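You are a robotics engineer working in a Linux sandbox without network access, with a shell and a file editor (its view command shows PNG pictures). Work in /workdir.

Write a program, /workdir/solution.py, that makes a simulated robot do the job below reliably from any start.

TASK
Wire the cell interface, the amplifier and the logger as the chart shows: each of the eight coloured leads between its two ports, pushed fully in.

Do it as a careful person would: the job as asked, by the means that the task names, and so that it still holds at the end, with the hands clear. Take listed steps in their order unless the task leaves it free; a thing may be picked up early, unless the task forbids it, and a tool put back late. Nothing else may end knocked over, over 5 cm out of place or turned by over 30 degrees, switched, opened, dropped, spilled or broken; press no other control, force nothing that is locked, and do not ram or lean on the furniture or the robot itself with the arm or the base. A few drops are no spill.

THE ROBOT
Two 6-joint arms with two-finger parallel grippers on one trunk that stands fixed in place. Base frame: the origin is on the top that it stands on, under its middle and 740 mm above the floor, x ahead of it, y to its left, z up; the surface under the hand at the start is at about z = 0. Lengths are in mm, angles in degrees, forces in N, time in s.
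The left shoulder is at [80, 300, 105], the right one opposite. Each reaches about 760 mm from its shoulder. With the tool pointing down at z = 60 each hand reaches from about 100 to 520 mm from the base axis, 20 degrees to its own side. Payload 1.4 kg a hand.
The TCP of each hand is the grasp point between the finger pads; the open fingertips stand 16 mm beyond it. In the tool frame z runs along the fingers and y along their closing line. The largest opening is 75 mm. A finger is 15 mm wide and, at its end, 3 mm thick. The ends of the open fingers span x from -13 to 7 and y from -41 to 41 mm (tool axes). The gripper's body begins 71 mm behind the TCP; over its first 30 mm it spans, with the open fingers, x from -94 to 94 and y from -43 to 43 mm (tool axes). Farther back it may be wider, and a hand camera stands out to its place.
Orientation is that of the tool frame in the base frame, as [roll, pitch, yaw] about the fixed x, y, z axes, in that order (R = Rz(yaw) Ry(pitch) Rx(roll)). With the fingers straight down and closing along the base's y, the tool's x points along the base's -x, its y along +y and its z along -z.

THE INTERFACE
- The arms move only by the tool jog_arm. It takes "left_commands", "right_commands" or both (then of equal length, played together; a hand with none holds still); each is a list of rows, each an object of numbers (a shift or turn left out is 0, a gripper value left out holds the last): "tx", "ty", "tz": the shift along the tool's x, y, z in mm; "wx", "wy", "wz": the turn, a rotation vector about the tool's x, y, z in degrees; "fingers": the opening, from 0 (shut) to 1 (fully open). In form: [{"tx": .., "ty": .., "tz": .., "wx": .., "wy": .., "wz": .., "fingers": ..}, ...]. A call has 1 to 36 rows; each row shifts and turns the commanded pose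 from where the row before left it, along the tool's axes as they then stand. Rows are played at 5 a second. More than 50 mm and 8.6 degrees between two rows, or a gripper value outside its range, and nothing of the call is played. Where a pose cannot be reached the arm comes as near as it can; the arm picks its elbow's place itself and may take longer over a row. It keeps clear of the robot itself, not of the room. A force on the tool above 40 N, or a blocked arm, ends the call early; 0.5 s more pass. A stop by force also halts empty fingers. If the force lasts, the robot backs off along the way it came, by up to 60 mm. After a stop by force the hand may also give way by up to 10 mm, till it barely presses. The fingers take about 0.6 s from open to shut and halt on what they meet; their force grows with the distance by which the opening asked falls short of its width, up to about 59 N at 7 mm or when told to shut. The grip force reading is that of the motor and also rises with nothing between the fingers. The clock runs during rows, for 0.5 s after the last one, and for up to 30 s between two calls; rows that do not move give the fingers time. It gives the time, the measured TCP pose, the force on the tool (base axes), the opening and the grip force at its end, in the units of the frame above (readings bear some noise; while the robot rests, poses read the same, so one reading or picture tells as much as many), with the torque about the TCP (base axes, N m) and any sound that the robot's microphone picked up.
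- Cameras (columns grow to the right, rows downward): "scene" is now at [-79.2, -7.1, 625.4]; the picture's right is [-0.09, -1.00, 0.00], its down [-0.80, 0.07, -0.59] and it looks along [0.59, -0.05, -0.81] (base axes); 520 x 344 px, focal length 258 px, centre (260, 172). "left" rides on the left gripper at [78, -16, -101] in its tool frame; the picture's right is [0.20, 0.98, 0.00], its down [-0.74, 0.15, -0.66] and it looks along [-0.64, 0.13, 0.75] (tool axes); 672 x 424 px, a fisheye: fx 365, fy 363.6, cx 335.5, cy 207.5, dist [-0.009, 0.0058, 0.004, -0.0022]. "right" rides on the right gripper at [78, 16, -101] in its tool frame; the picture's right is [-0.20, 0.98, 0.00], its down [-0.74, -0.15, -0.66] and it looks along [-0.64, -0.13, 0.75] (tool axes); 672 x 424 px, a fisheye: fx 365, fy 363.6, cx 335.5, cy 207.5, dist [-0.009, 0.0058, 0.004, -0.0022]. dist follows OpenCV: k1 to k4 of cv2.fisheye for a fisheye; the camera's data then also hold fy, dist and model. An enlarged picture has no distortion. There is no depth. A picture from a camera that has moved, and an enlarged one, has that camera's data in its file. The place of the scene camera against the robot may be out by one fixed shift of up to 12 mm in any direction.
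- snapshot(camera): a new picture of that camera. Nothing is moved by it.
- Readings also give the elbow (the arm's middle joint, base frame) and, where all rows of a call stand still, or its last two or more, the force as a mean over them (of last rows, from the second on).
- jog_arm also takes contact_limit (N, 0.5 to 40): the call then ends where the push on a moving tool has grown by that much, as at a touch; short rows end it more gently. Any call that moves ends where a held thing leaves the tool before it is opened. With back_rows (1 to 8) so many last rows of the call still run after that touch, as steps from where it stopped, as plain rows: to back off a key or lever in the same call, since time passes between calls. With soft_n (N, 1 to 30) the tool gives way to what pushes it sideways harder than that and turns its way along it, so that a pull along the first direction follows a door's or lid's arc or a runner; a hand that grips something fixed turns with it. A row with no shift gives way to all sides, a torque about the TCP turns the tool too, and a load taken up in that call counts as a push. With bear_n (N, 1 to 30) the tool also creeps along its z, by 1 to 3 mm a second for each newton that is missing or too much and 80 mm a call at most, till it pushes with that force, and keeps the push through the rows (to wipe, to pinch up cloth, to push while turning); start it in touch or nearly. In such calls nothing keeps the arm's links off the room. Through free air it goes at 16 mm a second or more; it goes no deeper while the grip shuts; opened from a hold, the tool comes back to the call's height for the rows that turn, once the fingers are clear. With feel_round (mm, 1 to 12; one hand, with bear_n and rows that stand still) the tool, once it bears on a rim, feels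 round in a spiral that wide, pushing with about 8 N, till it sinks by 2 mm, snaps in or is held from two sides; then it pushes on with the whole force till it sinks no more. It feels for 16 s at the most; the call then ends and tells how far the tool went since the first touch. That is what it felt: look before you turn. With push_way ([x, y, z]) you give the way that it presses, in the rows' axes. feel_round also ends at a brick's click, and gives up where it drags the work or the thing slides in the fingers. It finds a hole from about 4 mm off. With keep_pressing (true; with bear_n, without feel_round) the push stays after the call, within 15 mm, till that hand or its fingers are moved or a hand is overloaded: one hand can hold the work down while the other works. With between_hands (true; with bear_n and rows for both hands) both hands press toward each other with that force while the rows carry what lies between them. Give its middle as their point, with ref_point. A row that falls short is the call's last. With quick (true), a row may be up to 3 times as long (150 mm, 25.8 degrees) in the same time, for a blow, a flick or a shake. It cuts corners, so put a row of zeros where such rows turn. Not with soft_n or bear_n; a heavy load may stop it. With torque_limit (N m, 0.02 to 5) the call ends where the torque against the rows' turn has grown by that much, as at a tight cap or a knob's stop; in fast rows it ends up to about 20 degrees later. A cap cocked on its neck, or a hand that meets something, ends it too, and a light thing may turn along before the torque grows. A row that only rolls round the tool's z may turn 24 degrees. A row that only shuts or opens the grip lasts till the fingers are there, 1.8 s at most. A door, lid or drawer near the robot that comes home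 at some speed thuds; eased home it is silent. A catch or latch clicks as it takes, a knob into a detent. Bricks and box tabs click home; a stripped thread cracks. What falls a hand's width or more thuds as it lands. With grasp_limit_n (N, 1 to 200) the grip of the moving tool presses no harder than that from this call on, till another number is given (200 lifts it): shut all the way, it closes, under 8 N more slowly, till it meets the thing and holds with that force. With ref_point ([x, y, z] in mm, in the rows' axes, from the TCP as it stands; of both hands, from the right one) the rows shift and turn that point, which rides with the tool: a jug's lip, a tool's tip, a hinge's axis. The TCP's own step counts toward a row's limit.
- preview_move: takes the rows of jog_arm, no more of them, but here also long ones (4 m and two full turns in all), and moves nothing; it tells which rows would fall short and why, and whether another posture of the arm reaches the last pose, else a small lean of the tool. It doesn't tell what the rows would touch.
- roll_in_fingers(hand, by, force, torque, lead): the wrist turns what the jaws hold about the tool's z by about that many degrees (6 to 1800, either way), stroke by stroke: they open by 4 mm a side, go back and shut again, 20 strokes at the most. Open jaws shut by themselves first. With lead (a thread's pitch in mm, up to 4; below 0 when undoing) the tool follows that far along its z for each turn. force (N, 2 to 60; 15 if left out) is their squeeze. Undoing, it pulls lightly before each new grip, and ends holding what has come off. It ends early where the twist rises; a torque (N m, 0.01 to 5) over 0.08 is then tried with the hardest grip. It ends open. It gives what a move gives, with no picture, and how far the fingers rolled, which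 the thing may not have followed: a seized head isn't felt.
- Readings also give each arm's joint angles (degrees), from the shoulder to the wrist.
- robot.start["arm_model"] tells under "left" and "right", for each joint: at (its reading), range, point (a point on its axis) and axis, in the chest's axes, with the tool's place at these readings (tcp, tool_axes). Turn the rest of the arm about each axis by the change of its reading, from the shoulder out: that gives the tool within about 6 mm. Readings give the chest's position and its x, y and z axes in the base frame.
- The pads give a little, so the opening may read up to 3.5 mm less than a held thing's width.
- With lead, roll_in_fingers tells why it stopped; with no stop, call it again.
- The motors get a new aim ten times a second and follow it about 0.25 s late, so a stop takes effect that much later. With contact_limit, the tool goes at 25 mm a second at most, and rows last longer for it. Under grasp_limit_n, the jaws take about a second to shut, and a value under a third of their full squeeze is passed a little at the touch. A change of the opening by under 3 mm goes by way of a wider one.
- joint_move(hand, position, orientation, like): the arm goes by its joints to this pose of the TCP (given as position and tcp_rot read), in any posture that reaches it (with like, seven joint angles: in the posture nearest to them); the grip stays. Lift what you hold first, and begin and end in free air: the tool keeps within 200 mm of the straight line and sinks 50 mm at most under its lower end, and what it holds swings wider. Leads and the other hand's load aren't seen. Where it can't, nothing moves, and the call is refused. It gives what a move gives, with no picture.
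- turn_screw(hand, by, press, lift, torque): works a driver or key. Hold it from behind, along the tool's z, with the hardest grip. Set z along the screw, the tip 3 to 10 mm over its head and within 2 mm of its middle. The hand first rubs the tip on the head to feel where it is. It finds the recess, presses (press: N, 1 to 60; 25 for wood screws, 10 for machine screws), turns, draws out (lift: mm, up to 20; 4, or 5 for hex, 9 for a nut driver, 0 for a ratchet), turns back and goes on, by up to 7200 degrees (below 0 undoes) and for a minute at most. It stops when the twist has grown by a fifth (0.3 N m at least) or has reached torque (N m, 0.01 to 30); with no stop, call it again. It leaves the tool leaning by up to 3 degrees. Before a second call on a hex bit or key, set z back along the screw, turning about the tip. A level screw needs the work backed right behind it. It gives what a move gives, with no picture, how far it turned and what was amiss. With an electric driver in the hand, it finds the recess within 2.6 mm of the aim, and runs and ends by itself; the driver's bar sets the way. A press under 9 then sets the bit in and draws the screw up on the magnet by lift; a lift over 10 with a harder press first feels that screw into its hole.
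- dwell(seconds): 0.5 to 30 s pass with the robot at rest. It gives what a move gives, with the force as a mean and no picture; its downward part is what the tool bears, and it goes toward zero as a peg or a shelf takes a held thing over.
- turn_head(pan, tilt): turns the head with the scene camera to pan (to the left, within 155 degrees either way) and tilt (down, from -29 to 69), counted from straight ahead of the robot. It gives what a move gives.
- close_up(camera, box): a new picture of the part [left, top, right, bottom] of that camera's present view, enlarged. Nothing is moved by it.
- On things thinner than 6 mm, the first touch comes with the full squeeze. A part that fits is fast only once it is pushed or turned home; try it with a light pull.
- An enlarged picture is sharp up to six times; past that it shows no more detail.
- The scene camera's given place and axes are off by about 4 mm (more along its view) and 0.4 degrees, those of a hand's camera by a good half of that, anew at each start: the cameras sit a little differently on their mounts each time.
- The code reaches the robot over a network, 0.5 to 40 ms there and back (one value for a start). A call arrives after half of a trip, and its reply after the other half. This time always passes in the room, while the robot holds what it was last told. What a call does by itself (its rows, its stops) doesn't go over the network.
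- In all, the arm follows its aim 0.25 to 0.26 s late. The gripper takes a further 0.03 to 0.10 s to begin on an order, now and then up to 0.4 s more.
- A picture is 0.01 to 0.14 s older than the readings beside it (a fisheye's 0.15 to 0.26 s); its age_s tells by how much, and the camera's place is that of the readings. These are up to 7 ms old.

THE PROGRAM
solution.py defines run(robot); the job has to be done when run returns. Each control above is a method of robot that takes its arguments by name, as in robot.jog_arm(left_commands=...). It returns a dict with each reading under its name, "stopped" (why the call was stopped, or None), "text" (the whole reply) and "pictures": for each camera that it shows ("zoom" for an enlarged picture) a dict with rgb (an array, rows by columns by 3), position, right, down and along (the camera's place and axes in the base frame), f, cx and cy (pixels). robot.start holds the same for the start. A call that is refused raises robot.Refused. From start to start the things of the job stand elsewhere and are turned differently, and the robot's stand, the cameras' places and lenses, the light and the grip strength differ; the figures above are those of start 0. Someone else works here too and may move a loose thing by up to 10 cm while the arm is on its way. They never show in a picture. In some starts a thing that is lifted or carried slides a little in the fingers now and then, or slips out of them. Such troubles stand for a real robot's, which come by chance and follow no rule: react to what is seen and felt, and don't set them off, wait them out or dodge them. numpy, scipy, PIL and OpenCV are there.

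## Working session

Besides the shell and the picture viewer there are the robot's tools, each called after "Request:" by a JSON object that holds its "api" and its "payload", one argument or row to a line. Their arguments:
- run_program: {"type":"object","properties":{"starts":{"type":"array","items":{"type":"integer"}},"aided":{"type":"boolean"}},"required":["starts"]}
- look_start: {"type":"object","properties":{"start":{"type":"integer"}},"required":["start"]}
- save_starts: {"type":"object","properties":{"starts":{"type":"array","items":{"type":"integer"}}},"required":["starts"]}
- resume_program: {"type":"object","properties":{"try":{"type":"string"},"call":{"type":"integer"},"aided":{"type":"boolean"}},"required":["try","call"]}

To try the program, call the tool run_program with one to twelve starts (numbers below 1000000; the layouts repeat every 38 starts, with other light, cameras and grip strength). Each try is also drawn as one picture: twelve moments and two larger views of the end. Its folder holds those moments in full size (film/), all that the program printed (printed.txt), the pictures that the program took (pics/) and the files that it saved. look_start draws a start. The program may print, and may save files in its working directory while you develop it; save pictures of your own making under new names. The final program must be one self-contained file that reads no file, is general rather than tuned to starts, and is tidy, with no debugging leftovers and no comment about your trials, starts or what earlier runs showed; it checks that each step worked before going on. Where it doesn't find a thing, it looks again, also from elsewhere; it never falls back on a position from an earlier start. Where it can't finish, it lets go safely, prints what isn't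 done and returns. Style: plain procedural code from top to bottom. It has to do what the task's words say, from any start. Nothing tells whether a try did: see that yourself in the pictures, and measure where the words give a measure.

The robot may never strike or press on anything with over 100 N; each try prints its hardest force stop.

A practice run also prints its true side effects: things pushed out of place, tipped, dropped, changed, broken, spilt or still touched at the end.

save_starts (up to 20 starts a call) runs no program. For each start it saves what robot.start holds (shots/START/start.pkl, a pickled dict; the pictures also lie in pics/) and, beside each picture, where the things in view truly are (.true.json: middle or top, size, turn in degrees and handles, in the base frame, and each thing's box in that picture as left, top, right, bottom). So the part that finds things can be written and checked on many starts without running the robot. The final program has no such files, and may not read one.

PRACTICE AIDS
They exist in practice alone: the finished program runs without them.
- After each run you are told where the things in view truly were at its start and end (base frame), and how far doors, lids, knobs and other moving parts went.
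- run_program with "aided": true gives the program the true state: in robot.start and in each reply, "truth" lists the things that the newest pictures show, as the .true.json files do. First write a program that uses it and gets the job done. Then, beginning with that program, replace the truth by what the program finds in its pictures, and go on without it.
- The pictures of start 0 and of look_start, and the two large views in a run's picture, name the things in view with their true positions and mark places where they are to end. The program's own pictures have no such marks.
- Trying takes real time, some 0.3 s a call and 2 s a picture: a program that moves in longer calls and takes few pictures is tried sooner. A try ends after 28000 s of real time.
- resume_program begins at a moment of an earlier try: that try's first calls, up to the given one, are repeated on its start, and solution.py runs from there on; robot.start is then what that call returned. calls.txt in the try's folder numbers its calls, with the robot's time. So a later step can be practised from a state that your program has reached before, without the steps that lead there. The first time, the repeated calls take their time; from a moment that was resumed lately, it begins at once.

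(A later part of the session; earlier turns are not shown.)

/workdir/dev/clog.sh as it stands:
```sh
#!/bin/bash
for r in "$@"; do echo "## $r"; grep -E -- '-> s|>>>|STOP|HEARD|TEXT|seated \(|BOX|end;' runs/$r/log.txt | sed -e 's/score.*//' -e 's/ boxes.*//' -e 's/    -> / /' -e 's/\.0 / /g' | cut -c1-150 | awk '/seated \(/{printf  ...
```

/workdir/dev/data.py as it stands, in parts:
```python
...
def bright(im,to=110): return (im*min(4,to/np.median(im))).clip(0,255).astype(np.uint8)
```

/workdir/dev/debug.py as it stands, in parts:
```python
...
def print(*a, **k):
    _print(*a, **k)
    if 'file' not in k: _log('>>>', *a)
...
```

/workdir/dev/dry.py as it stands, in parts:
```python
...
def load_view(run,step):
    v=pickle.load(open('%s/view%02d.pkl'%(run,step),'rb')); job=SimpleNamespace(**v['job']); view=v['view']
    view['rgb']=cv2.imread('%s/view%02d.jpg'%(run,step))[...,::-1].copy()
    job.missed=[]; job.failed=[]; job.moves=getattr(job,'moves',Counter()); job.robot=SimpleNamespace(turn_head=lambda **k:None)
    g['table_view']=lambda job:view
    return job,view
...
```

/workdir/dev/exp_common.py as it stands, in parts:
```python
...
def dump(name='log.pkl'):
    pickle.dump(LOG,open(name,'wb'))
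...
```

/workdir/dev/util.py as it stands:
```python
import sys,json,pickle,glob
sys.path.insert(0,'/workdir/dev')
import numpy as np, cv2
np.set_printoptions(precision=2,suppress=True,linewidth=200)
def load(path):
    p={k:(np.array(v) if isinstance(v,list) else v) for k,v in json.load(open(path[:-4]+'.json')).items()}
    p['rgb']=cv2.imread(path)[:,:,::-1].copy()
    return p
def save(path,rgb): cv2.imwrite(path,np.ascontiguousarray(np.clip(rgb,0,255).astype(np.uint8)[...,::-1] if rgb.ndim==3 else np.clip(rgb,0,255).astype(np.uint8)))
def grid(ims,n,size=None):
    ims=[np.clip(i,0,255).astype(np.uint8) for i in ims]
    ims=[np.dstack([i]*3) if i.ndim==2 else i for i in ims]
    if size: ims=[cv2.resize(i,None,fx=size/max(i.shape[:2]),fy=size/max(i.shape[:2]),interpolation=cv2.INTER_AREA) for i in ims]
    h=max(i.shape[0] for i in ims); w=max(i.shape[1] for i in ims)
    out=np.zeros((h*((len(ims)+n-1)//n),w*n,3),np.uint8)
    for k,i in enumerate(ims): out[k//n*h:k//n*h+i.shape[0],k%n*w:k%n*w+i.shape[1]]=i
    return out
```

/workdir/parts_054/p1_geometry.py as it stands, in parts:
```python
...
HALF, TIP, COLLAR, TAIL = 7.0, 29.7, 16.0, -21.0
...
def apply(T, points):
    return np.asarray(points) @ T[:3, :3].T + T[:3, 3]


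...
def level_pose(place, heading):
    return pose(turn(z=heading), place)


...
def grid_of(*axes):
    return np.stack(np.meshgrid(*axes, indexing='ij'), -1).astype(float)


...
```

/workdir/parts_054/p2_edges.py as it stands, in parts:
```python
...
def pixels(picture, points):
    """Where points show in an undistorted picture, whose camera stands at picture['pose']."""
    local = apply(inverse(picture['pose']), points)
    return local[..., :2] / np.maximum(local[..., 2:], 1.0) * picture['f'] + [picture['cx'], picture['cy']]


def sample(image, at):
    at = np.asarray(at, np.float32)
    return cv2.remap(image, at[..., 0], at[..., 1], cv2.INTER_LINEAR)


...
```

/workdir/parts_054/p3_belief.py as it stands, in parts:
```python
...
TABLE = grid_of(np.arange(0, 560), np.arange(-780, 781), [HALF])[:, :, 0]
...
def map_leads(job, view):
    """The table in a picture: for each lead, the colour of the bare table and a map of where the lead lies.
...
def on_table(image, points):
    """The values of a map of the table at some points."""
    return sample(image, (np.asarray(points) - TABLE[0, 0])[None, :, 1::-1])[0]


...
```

```bash
cd /workdir && cat dev/debug.py; cat dev/data.py; ls runs | sed 's/_.*//' | uniq -c | tail -15
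```

```text
# ======== development only ========
import pickle, time, traceback, os, sys
np.set_printoptions(precision=1, suppress=True, linewidth=220)
_LOG = open('log.txt', 'w'); _N = [0]; _JOB = [None]; _CALLS = [0]; _STEP=[0]; _LAST=[None]
def _log(*a):
    job = _JOB[0]
    print('[%d t%.0f]' % (_CALLS[0], job.reply['t'] if job else 0), *a, file=_LOG, flush=True)
def _save(tag, im):
    _N[0] += 1
    cv2.imwrite('d%04d_s%02d_%s.jpg' % (_N[0], _STEP[0], tag), np.ascontiguousarray(im[..., ::-1]), [1, 88])
def _dots(im, picture, P, col):
    for u in pixels(picture, P).clip(-999, 9999): cv2.circle(im, (int(round(u[0] * 4)), int(round(u[1] * 4))), 4, col, -1, shift=2)
def _wrap(name):
    def deco(f):
        g = globals()[name]
        globals()[name] = lambda *a, **k: f(g, *a, **k)
    return deco
_print = print
def print(*a, **k):
    _print(*a, **k)
    if 'file' not in k: _log('>>>', *a)
@_wrap('fit_edges')
def _(g, picture, start, outline, *a, **k):
    r = g(picture, start, outline, *a, **k); _LAST[0] = r[2]; _OUT[0] = apply(r[0], outline[0])
    return r
_OUT = [None]; _PICS = []
def _mark(P, v): _PICS[-1].setdefault('fits', []).append((P, v))
def _plug(picture, T): return apply(T, plug_outline(eye_of(picture, T), 0.6)[0])
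@_wrap('fit_plug')
def _(g, job, picture, *a):
    r = g(job, picture, *a)
    if r[0] > picture.get('score', 0): picture['score'] = r[0]; picture['plug'] = r[1]
    return r
def _flush():
    while _PICS:
        p = _PICS.pop(0); im = (p['rgb'] * min(3, 110 / np.median(p['rgb']))).clip(0, 255).astype(np.uint8)
        if 'plug' in p: p.setdefault('fits', []).append((_plug(p, p['plug']), p['score']))
        for P, share in p.get('fits', []): _dots(im, p, P[::2], (0, 255, 0))
        cv2.putText(im, '%d %s %s' % (p['call'], p['by'], ' '.join('%.2f' % s for _, s in p.get('fits', []))), (5, 660), 0, 1.1, (255, 255, 0), 2)
        _save(p['by'], im)
        pickle.dump({k: v for k, v in p.items() if k not in ('rgb', 'fits')}, open('d%04d.pkl' % _N[0], 'wb'))
@_wrap('hand_view')
def _(g, job, hand, point, half):
    _flush(); p = g(job, hand, point, half); by = sys._getframe(2).f_code.co_name
    p['by'] = sys._getframe(3).f_code.co_name if by == 'look_down' else by; p['call'] = _CALLS[0]; _PICS.append(p)
    return p
def _keep(name, args):
    _PICS[-1].setdefault('args', []).append((name, args, {k: v for k, v in vars(_JOB[0]).items() if k in ('belief', 'mount', 'wall')} | {'seated': dict(_JOB[0].seated), 'reply': {k: v for k, v in _JOB[0].reply.items() if 'width' in k}}))
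@_wrap('sight_port')
def _(g, job, picture, port, expected, reach, plugs=(), least=0.4):
    _keep('sight_port', (port, expected, reach, plugs))
    r = g(job, picture, port, expected, reach, plugs, least); _mark(apply(r[0], disc_outline(np.arange(PORTS[port[0]]) - port[1])[0]), r[2]); _LAST[0] = picture['pshare'] = r[2]
    if reach > 6: _log('  port', port, 'off', to_vector(inverse(port_pose(job.belief, port)) @ r[0]), 'share %.2f' % r[2])
    return r
@_wrap('sight_lying_plug')
def _(g, job, picture, plug):
    _keep('sight_lying_plug', (plug,))
    try: return g(job, picture, plug)
    finally: _log('  lying off', to_vector(inverse(plug.pose) @ picture['plug']), 'score %.2f' % picture['score'])
@_wrap('sight_held_plug')
def _(g, job, picture, grip):
    _keep('sight_held_plug', (grip,))
    T = g(job, picture, grip); _HELD[0] = _LAST[0]; _mark(_OUT[0], _LAST[0])
    return T
_HELD = [0]
@_wrap('sight_both')
def _(g, job, hand, port, last, reach):
    grip = job.grip[hand]; r = g(job, hand, port, last, reach)
    _log('  tip', r[1], 'rot', to_vector(inverse(r[0]) @ where(job, hand) @ job.grip[hand])[3:], 'slip', to_vector(inverse(grip) @ job.grip[hand])[[0, 1, 2, 4]], 'sh %.2f %.2f' % (_HELD[0], _LAST[0]))
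    return r
@_wrap('press')
def _(g, job, hand, seen, depth, force, pace=6):
    g(job, hand, seen, depth, force, pace); y = job.reply; r = 'snap' in str(y.get('heard'))
    v = inverse(seen) @ where(job, hand) @ job.grip[hand]
    _log('  PRESS', depth, force, 'SNAP' if r else '', 'read', apply(v, [TIP, 0, 0]), to_vector(v)[3:], 'F', np.array(y[hand + '_ft_force']) @ seen[:3, :3])
    return r
_MAX = [99]
@_wrap('do_step')
def _(g, *a):
    g(*a); _MAX[0] -= 1
    if not _MAX[0]: survey(a[0]); raise Trouble('enough')
@_wrap('inspect')
def _(g, job, hand, port):
    r = g(job, hand, port); _log('  seated', port, 'depth %.2f' % r[1], 'score %.2f' % _PICS[-1].get('score', 0))
    return r
@_wrap('grasp')
def _(g, job, hand, plug, twist, lean, gap):
    try: g(job, hand, plug, twist, lean, gap)
    finally: _log('  shut', job.reply[hand + '_gripper_width'], 'off', to_vector(inverse(grasp_pose(plug, twist, lean, gap)) @ where(job, hand))[:3], 'z %.1f' % plug[2, 3])
@_wrap('learn')
def _(g, job, picture, *a):
    _JOB[0] = job; g(job, picture, *a)
@_wrap('measure_mount')
def _(g, job, hand):
    _JOB[0] = job; g(job, hand); _log('mount', hand, job.mount[hand][:3, 3] - job.given_mount[hand][:3, 3])
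@_wrap('calibrate')
def _(g, job, hand, *a):
    g(job, hand, *a); _log('belief', hand, job.belief[ARM_AT[hand]:][:18], 'scene', job.belief[36:42], 'boxes', job.belief[42:], 'wall', job.wall)
@_wrap('table_view')
def _(g, job):
    _flush(); _STEP[0] += 1; call = _CALLS[0]; v = g(job)
    im = sample(v['rgb'], pixels(v, TABLE))[::-1, ::-1]
    _save('top', (im * min(3, 110 / np.median(im))).clip(0, 255).astype(np.uint8))
    cv2.imwrite('view%02d.jpg' % _STEP[0], v['rgb'][..., ::-1], [1, 97])
    pickle.dump(dict(view={k: x for k, x in v.items() if k != 'rgb'}, job={k: x for k, x in vars(job).items() if k not in ('robot', 'reply', 'lessons', 'failed')}, call=call, step=_STEP[0]), open('view%02d.pkl' % _STEP[0], 'wb'))
    return v
_FOUND = []
@_wrap('find_plugs')
def _(g, *a):
    r = g(*a); _FOUND.extend(r); return r
@_wrap('choose_step')
def _(g, job, table, searched):
    _FOUND.clear(); t = time.process_time(); s = g(job, table, searched)
    _log('== step', _STEP[0], 'seated', len(job.seated), 'plugs', ' '.join('%s(%.0f,%.0f,%.0f|%.2f)' % (p.colour[:3], *p.pose[:2, 3], heading_of(p.pose), p.score) for p in _FOUND))
    if s: _log('   -> s%d' % _STEP[0], s.thing.colour, s.thing.pose[:2, 3].round(), round(heading_of(s.thing.pose)), s.hand, 'grasp', *s.grasp, 'cost %.0f' % s.cost, 'port %s' % (s.port,) if s.port else ('DRAW' if s.pick is pick_cable else 'SHIFT' if s.low else 'MOVE') + ' to %s %.0f' % (s.goal[:2, 3], heading_of(s.goal)), 'land %.0f %.0f %.0f' % (*s.landing[:2, 3], heading_of(s.landing)) if s.landing is not None else '', 'cpu %.1f' % (time.process_time() - t))
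    return s
@_wrap('settle')
def _(g, job, hand, aim):
    before = trailing(job, hand); by = sys._getframe(1).f_code.co_name
    g(job, hand, aim)
    if by == 'play' or trailing(job, hand) > 1.5: _log('  settle', by, '%.1f -> %.1f' % (before, trailing(job, hand)))
class _Robot:
    def __init__(self, robot): self.r = robot
    def __getattr__(self, name):
        f = getattr(self.r, name)
        if name in ('start', 'Refused'): return f
        def call(**k):
            _CALLS[0] += 1; r = f(**k)
            if r.get('heard') and 'snap' != str(r['heard']): _log('HEARD', r['heard'])
            if name == 'jog_arm' and ('short' in r['text'] or 'reach' in r['text']): _log('TEXT', [l for l in r['text'].split('\n') if 'short' in l or 'reach' in l])
            if name == 'jog_arm' and _FLY[0] and 0:
                cv2.imwrite('fly%04d_s%02d.jpg' % (_CALLS[0], _STEP[0]), self.r.snapshot(camera='scene')['pictures']['scene']['rgb'][..., ::-1]); _CALLS[0] += 1
            if 'feel_round' in k: _log('FEEL', str(r['stopped'])[:90])
            if name == 'jog_arm' and r['stopped'] and 'feel_round' not in k: _log('STOP', r['stopped'][:110])
            return r
        return call
@_wrap('run')
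def _(g, robot):
    t = time.time()
    try: g(_Robot(robot))
    except Exception: _log(traceback.format_exc()); raise
    finally:
        _flush(); _log('end; real %.0f s, cpu %.0f s' % (time.time() - t, time.process_time()), 'boxes', _JOB[0].belief[42:])
@_wrap('place_box')
def _(g, job, box, T):
    if job.wall is not None: _log('BOX MOVED', box, to_vector(inverse(port_pose(job.belief, (box, 0))) @ T))
    g(job, box, T)
_FLY = [False]
@_wrap('bring')
def _(g, job, hand, goal, pivot, landing=None):
    _FLY[0] = landing is not None; _log('  bring pivot', pivot)
    try: g(job, hand, goal, pivot, landing)
    finally: _FLY[0] = False
@_wrap('lay_down')
def _(g, job, hand, spot):
    _log('  lay down, width', job.reply[hand + '_gripper_width']); g(job, hand, spot)
import sys,glob,pickle,os,json
sys.path.insert(0,'/workdir/dev')
from util import *
from types import SimpleNamespace
def parts():
    g={}; exec(''.join(open(f).read() for f in sorted(glob.glob('/workdir/parts/p*.py'))),g); return g
def pictures(run,by=None):
    """debug pictures of a run with their raw rgb"""
    zs={}
    for f in glob.glob(run+'/pics/*_zoom.json'):
        j=json.load(open(f)); zs.setdefault((tuple(np.round(j['position'],1)),tuple(np.round(j['along'],3))),[]).append(f[:-5]+'.png')
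    out=[]; used={}
    for f in sorted(glob.glob(run+'/d*.pkl')):
        p=pickle.load(open(f,'rb'))
        if by and p['by'] not in by: continue
        key=(tuple(np.round(p['position'],1)),tuple(np.round(p['along'],3)))
        if key not in zs: continue
        p['file']=sorted(zs[key])[0]; p['run']=run; out.append(p)
    return out
def rgb(p):
    p['rgb']=cv2.imread(p['file'])[...,::-1].copy(); return p
def bright(im,to=110): return (im*min(4,to/np.median(im))).clip(0,255).astype(np.uint8)
      1 040
     12 041
      1 042
      6 043
      6 044
     12 045
      1 046
      1 047
      1 048
      4 049
      4 050
     12 051
     12 052
     12 053
     12 054
```

```bash
cd /workdir && cat parts/p1_geometry.py parts/p4_motion.py
```

```text
from collections import Counter
from contextlib import suppress
from itertools import permutations, product
from types import SimpleNamespace

import cv2
import numpy as np
from scipy.ndimage import percentile_filter
from scipy.spatial.transform import Rotation

# Lengths are in mm, angles in degrees, poses are 4x4 matrices.

# The chart: the two ports of each lead, as (box, place counted from the left).
INTERFACE, AMPLIFIER, LOGGER = 0, 1, 2
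CHART = {
    'red': [(INTERFACE, 0), (AMPLIFIER, 1)],      # FX - 2
    'orange': [(INTERFACE, 1), (AMPLIFIER, 0)],   # FY - 1
    'yellow': [(INTERFACE, 2), (AMPLIFIER, 3)],   # FZ - 4
    'green': [(INTERFACE, 3), (AMPLIFIER, 2)],    # MX - 3
    'blue': [(INTERFACE, 4), (AMPLIFIER, 5)],     # MY - 6
    'purple': [(INTERFACE, 5), (AMPLIFIER, 4)],   # MZ - 5
    'white': [(AMPLIFIER, 6), (LOGGER, 0)],       # OUT - IN
    'black': [(AMPLIFIER, 7), (LOGGER, 1)],       # SYNC - TRIG
}

HUES = {'red': 33, 'orange': 56, 'yellow': 78, 'green': 162, 'blue': 249, 'purple': 306}

# A box's frame sits in its first port, with x into the box and z up.
PORTS, BOX_HEIGHT, BOX_DEPTH = (6, 8, 2), (84, 94, 84), 125
PITCH, PORT_Z, DISC, PANEL_RIM = 32.0, 41.0, 12.07, 25.0

# A plug's frame sits in the middle of its square body, with x toward the pin.
HALF, TIP, COLLAR, TAIL = 7.0, 29.7, 16.0, -21.0
FULL_DEPTH = TIP - COLLAR
HOME_DEPTH = 11.3                # a pin that is deeper than this has passed the port's catch
BEND = np.array([-50.0, 0, 0])   # the stiff cable runs straight to about here
SPAN = 277.0                     # a lead's length between the bends at its two ends

# The arms. Joint angles are counted alike for both, from the base to the wrist.
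SIDE = {'left': 1, 'right': -1}
UPPER_ARM, FOREARM, FOREARM_BEND, WRIST = 264.0, 252.24, 13.76, 74.0
WRIST_TO_TCP = np.array([44.2, 0.0, 166.7])
JOINT_LOW = np.array([-140, -84, 12, -84, -82, -114.0])
JOINT_HIGH = np.array([140, 110, 168, 84, 82, 114.0])
STIFFNESS = np.array([225, 225, 300, 15, 13, 13]) * 1000.0   # of the soft joints, in N mm a radian
RAISED, PARKED = np.array([[0, -38, 100, 13, 0, 0.0], [0, -36, 92, -34, 0, 0]])
FINGER = [(7, 16, 3), (-5, 16, 3), (7, -12, 7), (-31, -12, 7), (7, -56, 25), (-52, -34, 16)]   # x, z, thickness
FULL_OPENING = 75.0
LEAN = 42   # with this lean the fingers clear a panel and the camera clears the table


class Trouble(Exception):
    """A step did not work; the hand withdraws and the scene is looked at anew."""


# ---------------------------------------------------------------- geometry

def turn(x=0.0, y=0.0, z=0.0):
    """Rotation matrix of a rotation vector."""
    return cv2.Rodrigues(np.radians([x, y, z]))[0]


def pose(rotation=np.eye(3), place=(0, 0, 0)):
    T = np.eye(4)
    T[:3, :3], T[:3, 3] = rotation, place
    return T


def inverse(T):
    return pose(T[:3, :3].T, -T[:3, :3].T @ T[:3, 3])


def apply(T, points):
    return np.asarray(points) @ T[:3, :3].T + T[:3, 3]


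def from_vector(v):
    return pose(turn(*v[3:]), v[:3])


def to_vector(T):
    return np.r_[T[:3, 3], Rotation.from_matrix(T[:3, :3]).as_rotvec(degrees=True)]


def shifted(T, shift):
    return pose(T[:3, :3], T[:3, 3] + shift)


def wrapped(angle, half=180):
    return (angle + half) % (2 * half) - half


def level_pose(place, heading):
    return pose(turn(z=heading), place)


def bearing(way):
    return np.degrees(np.arctan2(way[1], way[0]))


def heading_of(T):
    return bearing(T[:, 0])


def tool_pose(place, heading, lean):
    """Fingers down, their tips leaning forward along the heading, the camera behind."""
    return pose(turn(z=heading) @ turn(y=180 - lean), place)


def links(hand, q):
    """Shoulder, elbow, end of the forearm, wrist point, and the pose of the tool."""
    angles = np.radians([q[1], q[1] + q[2] - FOREARM_BEND, q[1] + q[2] + q[3]])
    lengths = np.array([UPPER_ARM, FOREARM, WRIST])
    out = np.cumsum(np.r_[20, lengths * np.sin(angles)])
    up = np.cumsum(np.r_[105, lengths * np.cos(angles)])
    swing = turn(z=q[0])
    points = np.c_[out, 0 * out, up] @ swing.T + [60, 300 * SIDE[hand], 0]
    R = swing @ turn(y=q[1] + q[2] + q[3]) @ turn(x=q[4]) @ turn(z=q[5])
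    return points, pose(R, points[3] + R @ WRIST_TO_TCP)


def forward(hand, q):
    return links(hand, q)[1]


def jacobian(hand, q, point):
    """How a point of the tool moves with each joint, in mm a radian."""
    points, T = links(hand, q)
    across = turn(z=q[0])[:, 1]
    axes = np.array([[0, 0, 1], across, across, across, T[:3, :3] @ turn(z=-q[5])[:, 0], T[:3, 2]])
    return np.cross(axes, apply(T, point) - np.array([[60, 300 * SIDE[hand], 0], *points, points[3]])).T


def joints_for(hand, T):
    """Joint angles for a tool pose; the elbow is straight where the pose is too far off."""
    w = T[:3, 3] - T[:3, :3] @ WRIST_TO_TCP - [60, 300 * SIDE[hand], 105]
    swing = bearing(w)
    M = turn(z=-swing) @ T[:3, :3]
    pitch = np.arctan2(M[0, 2], M[2, 2]) % (2 * np.pi)
    out, up = np.hypot(w[0], w[1]) - 20 - WRIST * np.sin(pitch), w[2] - WRIST * np.cos(pitch)
    bend = np.arccos(np.clip((out ** 2 + up ** 2 - UPPER_ARM ** 2 - FOREARM ** 2)
                             / (2 * UPPER_ARM * FOREARM), -1, 1))
    shoulder = np.degrees(np.arctan2(out, up)
                          - np.arctan2(FOREARM * np.sin(bend), UPPER_ARM + FOREARM * np.cos(bend)))
    elbow = np.degrees(bend) + FOREARM_BEND
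    return np.array([swing, shoulder, elbow, np.degrees(pitch) - shoulder - elbow,
                     np.degrees(np.arcsin(np.clip(-M[1, 2], -1, 1))),
                     np.degrees(np.arctan2(M[1, 0], M[1, 1]))])


def outward_of(hand, point):
    """The heading from the base of an arm to a point."""
    return bearing([point[0] - 60, point[1] - 300 * SIDE[hand]])


def read_pose(reply, hand):
    return pose(Rotation.from_euler('xyz', reply[hand + '_tcp_rot'], degrees=True).as_matrix(),
                reply[hand + '_position'])


def grid_of(*axes):
    return np.stack(np.meshgrid(*axes, indexing='ij'), -1).astype(float)


def points_of(*axes):
    return grid_of(*axes).reshape(-1, len(axes))


def steps(reach, step):
    return np.arange(-round(reach / step), round(reach / step) + 1) * step


def box_span(box):
    """The lowest and the highest corner of a box, in its frame."""
    return np.array([[0, -PANEL_RIM - PITCH * (PORTS[box] - 1), -PORT_Z],
                     [BOX_DEPTH, PANEL_RIM, BOX_HEIGHT[box] - PORT_Z]])


# ---------------------------------------------------------------- moving

def hand_balls(hand, opening, grip):
    """Balls (x, y, z, radius) that fill the hand and the plug that it holds, in the tool's frame.

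    The first is the camera's housing.
    """
    finger = [(5, 14, 2), (-4, 14, 2), (4, 2, 3), (-15, 2, 3), (3, -12, 4), (-12, -12, 4), (-27, -12, 4), (-1, -34, 8),
              (-22, -34, 8), (-44, -34, 8), (-5, -56, 12), (-30, -56, 12), (-56, -56, 12), (-82, -62, 12)]
    balls = [(85, -17 * SIDE[hand], -110, 28), (78, -16 * SIDE[hand], -101, 18), (45, -8 * SIDE[hand], -112, 10),
             (15, 0, -118, 10), (-44, 0, -125, 38), (-44, 0, -165, 42)]
    balls += [(x, side * (opening / 2 + r), z, r) for x, z, r in finger for side in (1, -1)]
    balls += points_of(np.linspace(-88, 1, 5), np.linspace(-37, 37, 4), [-77, -95], [7]).tolist()
    if grip is not None:
        balls += [(*apply(grip, [x, 0, 0]), r) for x, r in ((-15, 6), (-4, 9), (6, 9), (19, 3), (TIP - 2, 2))]
    return np.array(balls)


def obstacles(job):
    """All that an arm must keep off, as blocks: inverse poses, middles and half sizes.

    The last four are the parked left and right arm, and their bases.
    """
    blocks = [(port_pose(job.belief, (box, 0)), box_span(box)) for box in range(3)]
    blocks += [(port_pose(job.belief, port), [[-48, -8, -12], [0, 8, 8]]) for port in job.seated]
    behind = port_pose(job.belief, (AMPLIFIER, 0))[0, 3] + BOX_DEPTH
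    spans = [[[behind, -2000, 0], [2000, 2000, 2000]], [[-2000, -2000, 0], [2000, job.wall + 10, 2000]],
             [[-40, -40, 0], [40, 40, 2000]], [[-140, -90, 540], [40, 90, 2000]]]
    spans += [[[10, 300 * side - 105, 0], [105, 300 * side + 105, 45]] for side in SIDE.values()]
    spans += [[[-130, 300 * side - 90, 420], [200, 300 * side + 90, 800]] for side in SIDE.values()]
    spans += [[[5, 300 * side - 54, 0], [122, 300 * side + 54, 149]] for side in SIDE.values()]
    blocks += [(np.eye(4), span) for span in spans]
    spans = np.array([span for _, span in blocks], float)
    return np.array([inverse(T) for T, _ in blocks]), spans.mean(1), (spans[:, 1] - spans[:, 0]) / 2


def room(blocks, hand, q, balls):
    """The least distance of the arm from the blocks or of its hand from the upper arm, and the hand's least height.

    The robot keeps the camera's housing off itself.
    """
    points, T = links(hand, q)
    upper, held = np.linspace(points[0], points[1], 5), apply(T, balls[:, :3])
    centres = np.r_[upper[1:], held, np.linspace(points[1], points[2], 6)[1:], points[3:]]
    radii = np.r_[40, 40, 40, 50, balls[:, 3], np.full(6, 48)]
    local = np.einsum('bij,nj->bni', blocks[0][:, :3, :3], centres) + blocks[0][:, None, :3, 3]
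    beyond = abs(local - blocks[1][:, None]) - blocks[2][:, None]
    distances = np.linalg.norm(np.maximum(beyond, 0), axis=2) + np.minimum(beyond.max(2), 0) - radii
    distances[-2:, :5] = distances[-4 if hand == 'left' else -3] = np.inf
    own = np.linalg.norm(held[1:, None] - upper, axis=2) - balls[1:, 3:] - 55
    return min(distances.min(), own.min()), (centres[:, 2] - radii).min()


def workable(hand, q, spare=0):
    """Whether the joints are in range, the elbow is bent and the wrist is well off the axis of the base."""
    out = (links(hand, q)[0][3] - links(hand, q)[0][0]) @ turn(z=q[0])[:, 0] + 20
    return q[2] > 24 and out > 45 and np.all((q > JOINT_LOW + spare) & (q < JOINT_HIGH - spare))


def reach_joints(job, hand, T):
    """The joint angles for a true pose; None if the arm cannot work there."""
    q = joints_for(hand, T)
    return q if q[2] > 24 and workable(hand, q - joint_errors(job.belief, hand, q)) else None


def fits(job, blocks, hand, poses, balls, margin=3.0):
    for T in poses:
        q = reach_joints(job, hand, T)
        if q is None or room(blocks, hand, q, balls)[0] < margin:
            return False
    return True


def row_count(A, B, pace):
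    step = to_vector(inverse(A) @ B)
    return max(np.linalg.norm(step[:3]) / pace, np.linalg.norm(step[3:]) / 7.5)


def trailing(job, hand):
    return np.linalg.norm(read_pose(job.reply, hand)[:3, 3] - job.aim[hand][:3, 3])


def settle(job, hand, aim):
    """Commands a pose close by, exactly and whatever was commanded before."""
    angles = Rotation.from_matrix(aim[:3, :3]).as_euler('xyz', degrees=True)
    try:
        job.reply = job.robot.joint_move(hand=hand, position=aim[:3, 3].tolist(), orientation=angles.tolist(),
                                         like=list(job.reply[hand + '_joint angles']))
    except job.robot.Refused as refusal:
        job.aim[hand] = read_pose(job.reply, hand)
        raise Trouble(f'the {hand} arm cannot get there: {refusal}')
    job.aim[hand] = read_pose(job.reply, hand) if job.reply['stopped'] else aim
    if job.reply['stopped'] or trailing(job, hand) > 10:
        raise Trouble(f'the {hand} arm is held back')


def play(job, hand, aims, pace=45, opening=None, rest=1, free=True, **options):
    """Commands the poses one after the other, along straight lines of at most pace mm a row.

    free: nothing holds the tool, so that it has to arrive.
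    """
    poses = [job.aim[hand]]
    for aim in aims:
        last = poses[-1]
        count, step = int(row_count(last, aim, pace)) + 1, to_vector(inverse(last) @ aim)
        poses += [last @ from_vector(step * k / count) for k in range(1, count + 1)]
    poses += poses[-1:] * rest
    rows = [dict(zip(('tx', 'ty', 'tz', 'wx', 'wy', 'wz'), to_vector(inverse(A) @ B).tolist()))
            for A, B in zip(poses, poses[1:])]
    if opening is not None:
        rows[0]['fingers'] = opening / FULL_OPENING
    for first in range(0, len(rows), 36):
        job.reply = job.robot.jog_arm(**{hand + '_commands': rows[first:first + 36]}, **options)
        job.snapped |= 'snap' in str(job.reply.get('heard'))
        job.aim[hand] = read_pose(job.reply, hand) if job.reply['stopped'] else poses[:first + 37][-1]
        if job.reply['stopped'] and options:
            return
        if job.reply['stopped']:
            raise Trouble(f"the {hand} arm was stopped: {job.reply['stopped']}")
        if 'out of reach' in job.reply['text'] and trailing(job, hand) > 25:
            settle(job, hand, read_pose(job.reply, hand))
            raise Trouble(f'the {hand} arm fell short')
        if free and trailing(job, hand) > 6:
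            settle(job, hand, job.aim[hand])


def move(job, hand, goals, pace=10, **options):
    """A short move along straight lines through true poses."""
    play(job, hand, [reading_for(job.belief, hand, T) for T in goals], pace, **options)
    return where(job, hand)


def move_exactly(job, hand, T):
    settle(job, hand, reading_for(job.belief, hand, T))
    job.reply = job.robot.dwell(seconds=0.7)   # the pictures lag behind the readings


def set_fingers(job, hand, opening):
    play(job, hand, [], opening=opening, rest=3, free=False)
    return job.reply[hand + '_gripper_width']


def sweep(hand, stops, pace):
    """Joint angles from stop to stop, one set a row."""
    path = []
    for a, b in zip(stops, stops[1:]):
        probes = [forward(hand, q) for q in np.linspace(a, b, 6)]
        count = int(5.2 * max(row_count(A, B, pace) for A, B in zip(probes, probes[1:]))) + 1
        path += list(np.linspace(a, b, count + 1)[1:])
    return path


def detours(job, hand, start, goal):
    """Lists of stops between two postures, the plainest first."""
    yield []
    for lift in (30, 70, 120):
        raised = [reach_joints(job, hand, shifted(forward(hand, q), [-0.5 * lift, 0, lift])) for q in (start, goal)]
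        raised = [q for q in raised if q is not None]
        yield from [[q] for q in raised] + [raised]
    chance = np.random.default_rng(0)
    for spread in np.linspace(0.1, 1, 200):
        yield [start + (goal - start) * share + spread * (chance.uniform(0, 0.5) * (PARKED - start)
                                                          + chance.normal(0, 20, 6)) for share in (0.2, 0.8)]


def route(job, hand, start, goal, balls, pace, allowed=None):
    """Joint angles, one set a row, that lead clear of all things; None if there is no such way."""
    blocks = obstacles(job)
    least = np.min([(12, 60)] + [np.array(room(blocks, hand, q, balls)) - 1.5 for q in (start, goal)], axis=0)
    for stops in detours(job, hand, start, goal):
        if all(workable(hand, q, 4) for q in stops):
            path = sweep(hand, [start, *stops, goal], pace)
            if all(np.all(room(blocks, hand, q, balls) >= least) and (allowed is None or allowed(forward(hand, q)))
                   for q in path):
                return path
    return None


def travel(job, hand, goals, opening=None, anchor=None):
    """Takes the tool through true poses, clear of all things; a held plug stays within its lead of the anchor."""
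    grip, poses = job.grip[hand], [where(job, hand), *goals]
    balls = hand_balls(hand, max(job.reply[hand + '_gripper_width'], opening or 0), grip)
    stops = [joints_for(hand, T) for T in poses]

    def stretch(T):
        return 0 if anchor is None else np.linalg.norm(apply(T @ grip, BEND) - anchor)

    most, path = max(SPAN, *map(stretch, poses)) + 10, []
    for start, goal in zip(stops, stops[1:]):
        part = route(job, hand, start, goal, balls, 42 if grip is None else 26, lambda T: stretch(T) <= most)
        if part is None:
            raise Trouble(f'the {hand} arm finds no free way')
        path += part
    play(job, hand, [reading_for(job.belief, hand, forward(hand, q)) for q in path], 48, opening)


def park(job, hand):
    travel(job, hand, [forward(hand, PARKED)])
```

```bash
cd /workdir && cat > tmp/beside.py <<'E'
import sys,re; sys.path.insert(0,'/workdir/dev')
from dry import *
from multiprocessing import Pool
def one(run):
    cv2.setNumThreads(1)
    out=[]
    try: text=open(run+'/log.txt').read()
    except: return out
    blocks=re.split(r'(?=\n\[\d+ t\d+\] == step)',text)
    for b in blocks:
        m=re.search(r'-> s(\d+) (\w+) \[\s*(-?\d+)\.\s+(-?\d+)\.\s*\] (-?\d+) (\w+) grasp (-?\d+) (\d+) cost (-?\d+) (\w+)',b)
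        if not m or m.group(10)=='DRAW': continue
        step,colour=int(m.group(1)),m.group(2)
        try: job,view=load_view(run,step)
        except Exception as e: continue
        t=map_leads(job,view)
        P=level_pose([float(m.group(3)),float(m.group(4)),HALF],float(m.group(5))); tw=int(m.group(7))
        pts=grid_of(np.arange(-30,31),np.arange(-30,31),[0])[:,:,0]
        W=apply(P,pts.reshape(-1,3))
        maps={c:on_table(t.leads[c],W).reshape(61,61)>0.5 for c in t.leads}
        masks={c:on_table(np.float32(t.masks[c]),W).reshape(61,61)>0.5 for c in ('black','white')}
        tr=re.findall(r'>>> (.*)',b); shut=re.search(r'shut ([\d.]+)',b)
        out.append(dict(run=run,step=step,colour=colour,P=P,twist=tw,lean=int(m.group(8)),kind=m.group(10),maps=maps,masks=masks,trouble=tr,shut=shut and float(shut.group(1)),hang=set(job.seated.values()),heard='HEARD' in b,
                        mid={c:(TABLE[t.leads[c]>0].mean(0) if t.leads[c].any() else None, int(t.leads[c].sum())) for c in t.leads}))
    return out
if __name__=='__main__':
    runs=sorted(r for r in glob.glob('runs/0*') if int(r[5:8])>=36)
    with Pool(2) as p: res=p.map(one,runs,1)
    pickle.dump(res,open('tmp/beside.pkl','wb')); print(len(runs),sum(map(len,res)))
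E
time python tmp/beside.py
```

```text
Still running in the background as job /tmp/bash_jobs.1000/a636dc577d25 (pid 14650).
```

```bash
cd /workdir && cat /tmp/bash_jobs.1000/a636dc577d25/stdout; cat > tmp/beside2.py <<'E'
import pickle,numpy as np
res=pickle.load(open('tmp/beside.pkl','rb'))
X,Y=np.mgrid[-30:31,-30:31]
rows=[]
for r in res:
    for i,s in enumerate(r):
        best=(99,None,0)
        for c,m in s['maps'].items():
            if c==s['colour']: continue
            z=m&(abs(X)<=8)
            if z.sum()>=4:
                d=np.sort(abs(Y[z]))[3]
                if d<best[0]: best=(d,c,z.sum())
        if best[1] and best[0]<=18:
            c=best[1]; moved=None
            if i+1<len(r):
                a,b=s['mid'][c],r[i+1]['mid'][c]
                moved=999 if b[0] is None or a[0] is None else round(np.linalg.norm(a[0]-b[0]))
            rows.append((best[0],c in s['hang'],s['run'][5:],s['step'],s['colour'],c,s['kind'],s['twist'],s['shut'],moved,[t.split(': ')[-1][:30] for t in s['trouble']]))
rows.sort(key=lambda r:(r[1],r[0]))
print(len(rows))
for r in rows:
    if not r[1] and r[0]<=14: print(*r)
E
python tmp/beside2.py
```

```text
112 1702
81
5 False 052_start151 9 black purple port 0 12.6 4 []
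6 False 054_start170 18 black orange MOVE 180 None 1 ['the plug is not where it was']
7 False 041_start32 12 yellow green port 0 24.8 1 ['something is under the fingers']
7 False 041_start32 13 yellow green port -24 12.5 14 []
7 False 054_start170 22 black orange port -12 None 8 ['the plug is not where it was']
8 False 052_start59 11 white yellow port 0 12.9 7 ['the plug sits badly in the fin']
9 False 036_start21 3 blue green port 0 12.9 1 []
11 False 041_start35 6 blue green port 0 12.8 3 []
11 False 043_start30 6 orange blue port 0 12.8 9 []
11 False 052_start62 6 red purple port 0 12.9 13 []
11 False 054_start128 11 orange green MOVE 0 12.8 1 []
12 False 044_start56 4 blue purple port 0 12.8 21 []
12 False 045_start44 7 black green port 0 12.9 6 []
12 False 045_start68 5 orange blue port 0 12.8 58 []
12 False 051_start132 6 red purple port 0 12.8 2 []
12 False 051_start46 5 red purple port 0 12.7 2 ['the panel is not seen well', 'the panel is not seen well']
12 False 051_start51 6 blue green port 0 12.9 17 []
12 False 052_start61 13 green yellow port 0 12.8 5 []
12 False 053_start92 7 red yellow port 0 12.7 1 []
13 False 036_start14 10 orange green port 24 12.9 13 []
13 False 045_start71 3 red purple port 0 13.1 1 []
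13 False 051_start46 7 orange purple port 0 12.7 3 []
13 False 051_start47 11 white purple port 0 12.7 1 []
13 False 052_start62 5 red purple port 0 12.9 0 []
13 False 052_start78 5 white red port 0 12.5 2 []
13 False 053_start82 13 white purple port 0 12.8 20 []
13 False 054_start100 7 white purple port 0 13.0 5 []
13 False 054_start189 13 orange yellow port 0 12.7 1 []
13 False 054_start70 10 white purple port 0 24.8 0 ['there is no room for the hand']
13 False 054_start70 12 white purple port 0 12.6 2 []
14 False 036_start16 3 blue purple port 0 12.7 1 []
14 False 044_start56 9 purple red port 0 12.8 None []
14 False 052_start38 10 blue green port 0 12.8 2 []
14 False 052_start38 12 white yellow port 0 12.8 2 []
14 False 052_start62 12 white purple port 0 12.9 8 []
14 False 053_start66 5 red green port 12 13.1 3 []
14 False 053_start67 8 red green port 0 13.0 5 []
14 False 053_start79 14 white yellow port 0 12.9 7 ['the plug is not seen well in t']
14 False 054_start130 12 red yellow port 0 12.9 0 []
```

```bash
cd /workdir && grep -h ">>>" runs/05[1-4]_*/log.txt | sed 's/.*>>> //; s/^[a-z]* lead: //; s/[0-9.]* mm/N mm/' | sort | uniq -c | sort -rn; python - <<'E'
import re,glob,cv2,numpy as np
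ims=[]
for run in sorted(glob.glob('runs/05[1-4]_*')):
    text=open(run+'/log.txt').read()
    for b in re.split(r'(?=\n\[\d+ t\d+\] == step)',text):
        m=re.search(r'-> s(\d+) (\w+)',b)
        if m and 'not seen well in the fingers' in b:
            fs=sorted(glob.glob(run+'/d*_s%02d_sight_both.jpg'%int(m.group(1))))
            im=cv2.imread(fs[-1]); im=cv2.resize(im,(320,320))
            cv2.putText(im,run[5:]+':'+m.group(1)+' n=%d'%len(fs),(4,16),0,0.55,(0,255,255),1); ims.append(im)
print(len(ims))
while len(ims)%5: ims.append(np.zeros_like(ims[0]))
cv2.imwrite('tmp/a.jpg',np.vstack([np.hstack(ims[i:i+5]) for i in range(0,len(ims),5)]))
E
```

```text
     46 all eight leads are fully in
     21 there is no room for the hand
      7 the plug is not seen well in the fingers
      6 the plug is not where it was
      3 the plug sits badly in the fingers
      3 the panel is not seen well
      2 not done, or not seen to be fully in: black
      1 the fingers shut on N mm
7
```

View /workdir/tmp/a.jpg

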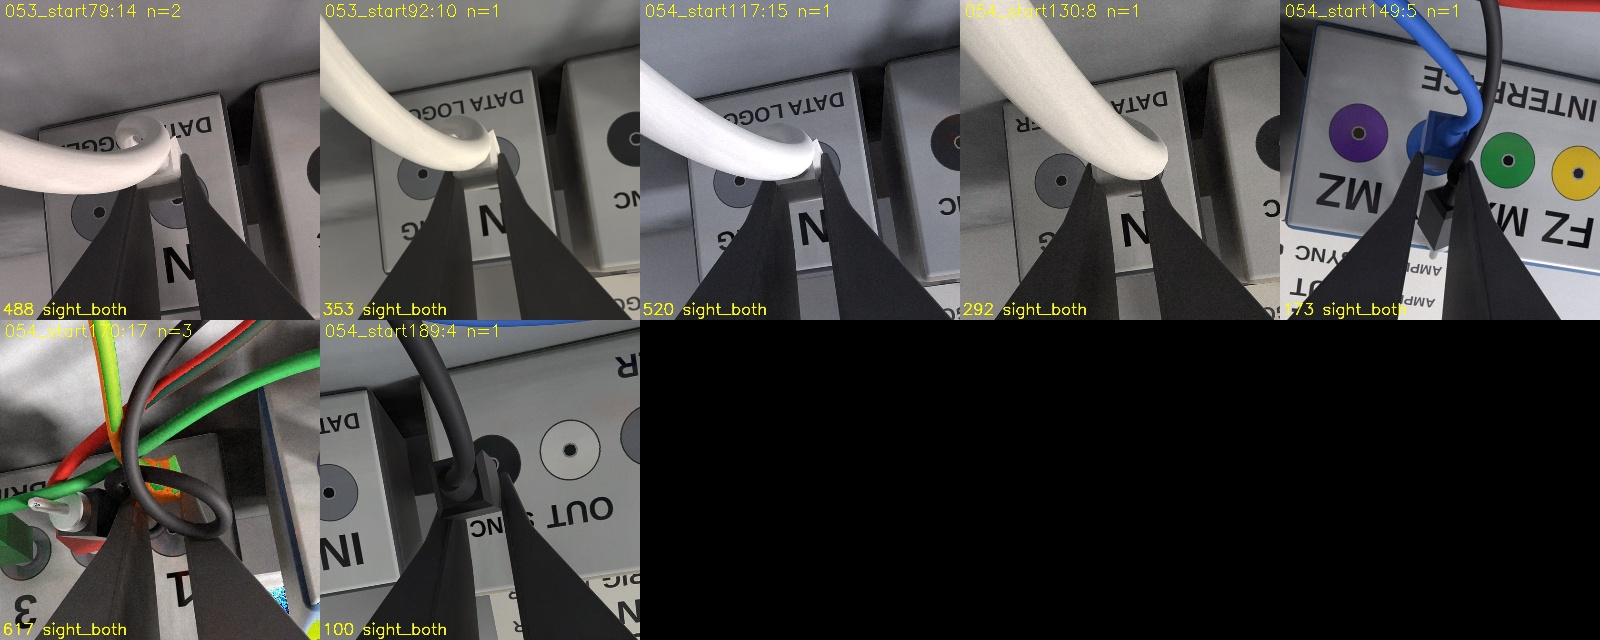

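```bash
cd /workdir && dev/clog.sh 054_start149 | head -14; python - <<'E'
import sys; sys.path.insert(0,'/workdir/dev')
from dry import *
import re
ims=[]
for run,step in (('054_start149',5),('054_start170',11)):
    job,view=load_view('runs/'+run,step); t=map_leads(job,view)
    m=re.search(r'-> s%d (\w+) \[\s*(-?\d+)\.\s+(-?\d+)\.'%step,open('runs/'+run+'/log.txt').read())
    x,y=int(m.group(2)),int(m.group(3))
    im=bright(sample(view['rgb'],pixels(view,TABLE)))
    sl=np.s_[x-45:x+45,y+780-70:y+780+70]
    a=im[sl].copy(); b=a.copy(); b[t.masks['black'][sl]>0]=(255,0,0); b[t.leads['black'][sl]>0]=(255,255,0)
    ims.append(np.hstack([cv2.resize(k[::-1,::-1],None,fx=5,fy=5,interpolation=cv2.INTER_NEAREST) for k in (a,b)]))
save('tmp/a.jpg',np.vstack(ims))
E
```

```text
## 054_start149

[42 t50] s2 red [320.  92.] -96 left grasp 0 42 cost 2328 port (0, 0) land 193 91 -81 cpu 5.5 =>13.66
[82 t114] s3 red [210.  84.] -78 left grasp 0 42 cost 1 port (1, 1)  cpu 1.5 =>13.54
[119 t158] s4 blue [ 368. -387.] -90 right grasp 24 42 cost 2496 port (1, 5) land 217 -292 -81 cpu 1.7 =>13.45
[161 t216] s5 blue [ 223. -304.] -84 left grasp 0 42 cost 21 port (0, 4)  cpu 0.9
[173 t245] >>> blue lead: the plug is not seen well in the fingers
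[190 t266] s6 blue [ 252. -266.] -66 left grasp 0 42 cost 179 port (0, 4)  cpu 1.3 =>12.79
[239 t325] s7 green [260. -82.] 84 right grasp 0 42 cost 2488 port (1, 2) land 215 -195 -81 cpu 1.7 =>13.27
[277 t382] s8 green [ 234. -217.] -84 left grasp 0 42 cost 1 port (0, 3)  cpu 1.1 =>13.52
[314 t429] s9 orange [ 302. -354.] -87 right grasp 0 42 cost 2546 port (1, 0) land 214 -131 -81 cpu 2.6 =>12.92
[355 t488] s10 orange [ 220. -124.] -81 left grasp 0 42 cost 1 port (0, 1)  cpu 1.4 =>13.60
[393 t536] s11 white [292. 442.] 84 left grasp 0 42 cost 2828 port (2, 0) land 189 79 81 cpu 0.7 =>12.12
[440 t596] s12 white [204.  94.] 96 right grasp 0 42 cost 11 port (1, 6)  cpu 1.2 =>12.89
```

View /workdir/tmp/a.jpg

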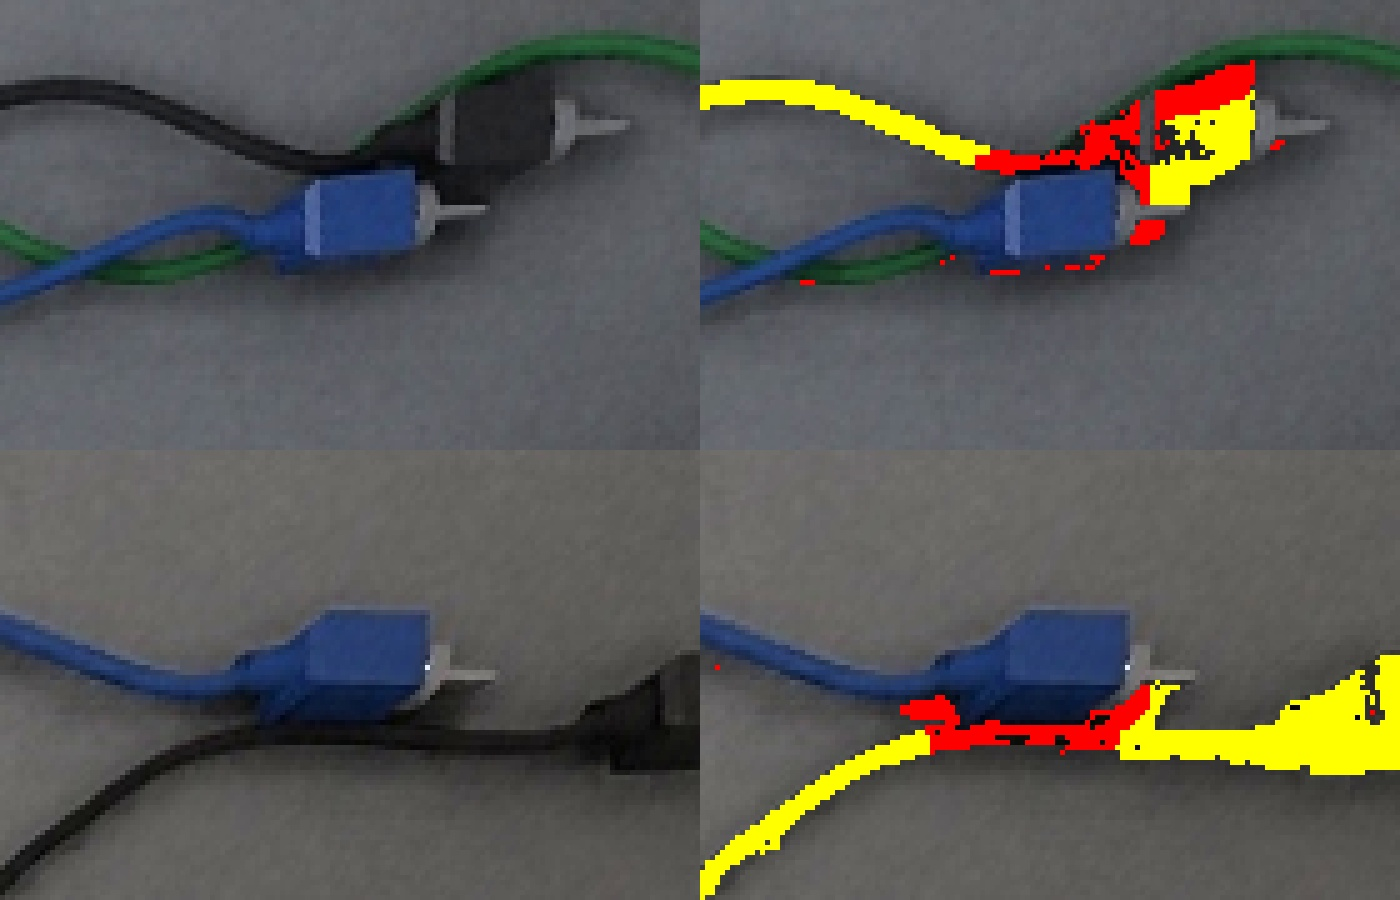

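```bash
cd /workdir && for r in runs/*_start{18,56,94,132,170}; do echo $r; grep -A6 -E "\-> s[0-9]+ blue \[ *3[45][0-9]\. +-5" $r/log.txt 2>/dev/null | grep -E "\->|shut|>>>" | cut -c1-150; done; cat dev/build.sh; ls dev tmp/*.py | head -100
```

```text
runs/036_start18
[40 t49]    -> s2 blue [ 350. -582.] -90 right grasp 0 42 cost 2245 port (0, 4) land 268 -276 -63 cpu 4.9
[48 t71]   shut 13.0 off [-0.4  0.9 -1.2] z 8.6
runs/038_start18
runs/040_start18
runs/041_start56
[40 t46]    -> s2 blue [ 349. -582.] -90 right grasp 0 42 cost 2253 port (1, 5) land 360 -533 -49 cpu 4.9
[48 t67]   shut 12.9 off [-2.7  2.4  0.4] z 8.7
runs/043_start56
[40 t49]    -> s2 blue [ 348. -582.] -90 right grasp 12 42 cost 2294 port (1, 5) land 208 -2 81 cpu 4.6
[48 t70]   shut 12.8 off [-7.   2.2 -0.2] z 9.8
runs/044_start56
[40 t47]    -> s2 blue [ 348. -582.] -90 right grasp 12 42 cost 2293 port (1, 5) land 208 -2 81 cpu 4.9
[48 t68]   shut 13.1 off [-0.9  0.8  1.2] z 9.1
runs/045_start94
[40 t48]    -> s2 blue [ 348. -584.] -93 right grasp 12 42 cost 2288 port (1, 5) land 209 -3 81 cpu 3.2
[48 t68]   shut 12.8 off [-1.2  0.9 -0.8] z 8.9
runs/049_start94
[64 t91]    -> s3 blue [ 348. -536.] -108 right grasp 50 42 cost 3888 DRAW to [ 221.3 -508.8] -108  cpu 9.4
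[88 t131]    -> s4 black [ 335. -612.] -94 right grasp 50 42 cost 4037 DRAW to [ 270.4 -499.6] -94  cpu 6.8
runs/050_start94
[64 t88]    -> s3 blue [ 349. -534.] -109 right grasp 50 42 cost 3890 DRAW to [ 221.6 -507.1] -109  cpu 10.2
[88 t128]    -> s4 black [ 331. -609.] -91 right grasp 50 42 cost 4063 DRAW to [ 317.2 -479.4] -91  cpu 8.4
runs/051_start132
[40 t48]    -> s2 blue [ 349. -582.] -90 right grasp 12 42 cost 2293 port (1, 5) land 209 -1 81 cpu 3.9
[48 t68]   shut 13.0 off [-0.5  0.3 -0.6] z 8.9
runs/054_start170
[308 t431]    -> s11 blue [ 350. -582.] -90 right grasp 12 42 cost 2280 port (1, 5) land 191 -6 85 cpu 2.6
[316 t450]   shut 13.1 off [ 0.5  0.3 -0.3] z 8.7
#!/bin/bash
cd /workdir
if [ "$1" = final ]; then cat parts/p*.py > solution.py; else cat parts/p*.py dev/debug.py $1 > solution.py; fi
python -c "import ast;ast.parse(open('solution.py').read())" && wc -l solution.py
tmp/beside.py
tmp/beside2.py
tmp/c30.py
tmp/c35.py
tmp/cab.py
tmp/cov.py
tmp/cov2.py
tmp/dr.py
tmp/e1.py
tmp/e2.py
tmp/e3.py
tmp/e4.py
tmp/e5.py
tmp/ed.py
tmp/ed1.py
tmp/ed2.py
tmp/ed3.py
tmp/ed4.py
tmp/ed5.py
tmp/edit.py
tmp/edit1.py
tmp/exp_base.py
tmp/exp_cont.py
tmp/exp_draw.py
tmp/exp_draw2.py
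tmp/exp_fly.py
tmp/exp_fly2.py
tmp/exp_guard.py
tmp/exp_land.py
tmp/exp_land2.py
tmp/exp_search.py
tmp/extra.py
tmp/guard.py
tmp/guard2.py
tmp/ly3.py
tmp/opts.py
tmp/solution_045.py
tmp/solution_051.py
tmp/solution_052.py
tmp/solution_054.py
tmp/t.py
tmp/t1.py
tmp/t2.py
tmp/t3.py
tmp/v.py
tmp/x.py
tmp/x1.py

dev:
b1.py
b2.py
boxes.py
build.sh
burst.py
clog.sh
data.py
debug.py
dry.py
e1.py
e2.py
e3.py
e4.py
e5.py
e6.py
e7.py
e8.py
exp_common.py
fb.py
fit0.py
fly.py
h1.py
h2.py
h3.py
h4.py
h5.py
k1.py
k2.py
kin.py
land.py
land2.py
land3.py
land4.py
ly.py
ly2.py
m1.py
m2.py
mask1.py
mkresume.py
mtops.py
near.py
pushes.py
r1.py
sheet.py
showlog.py
sub.py
t_cal.py
t_dim.py
t_pitch.py
t_plug.py
t_pol.py
```

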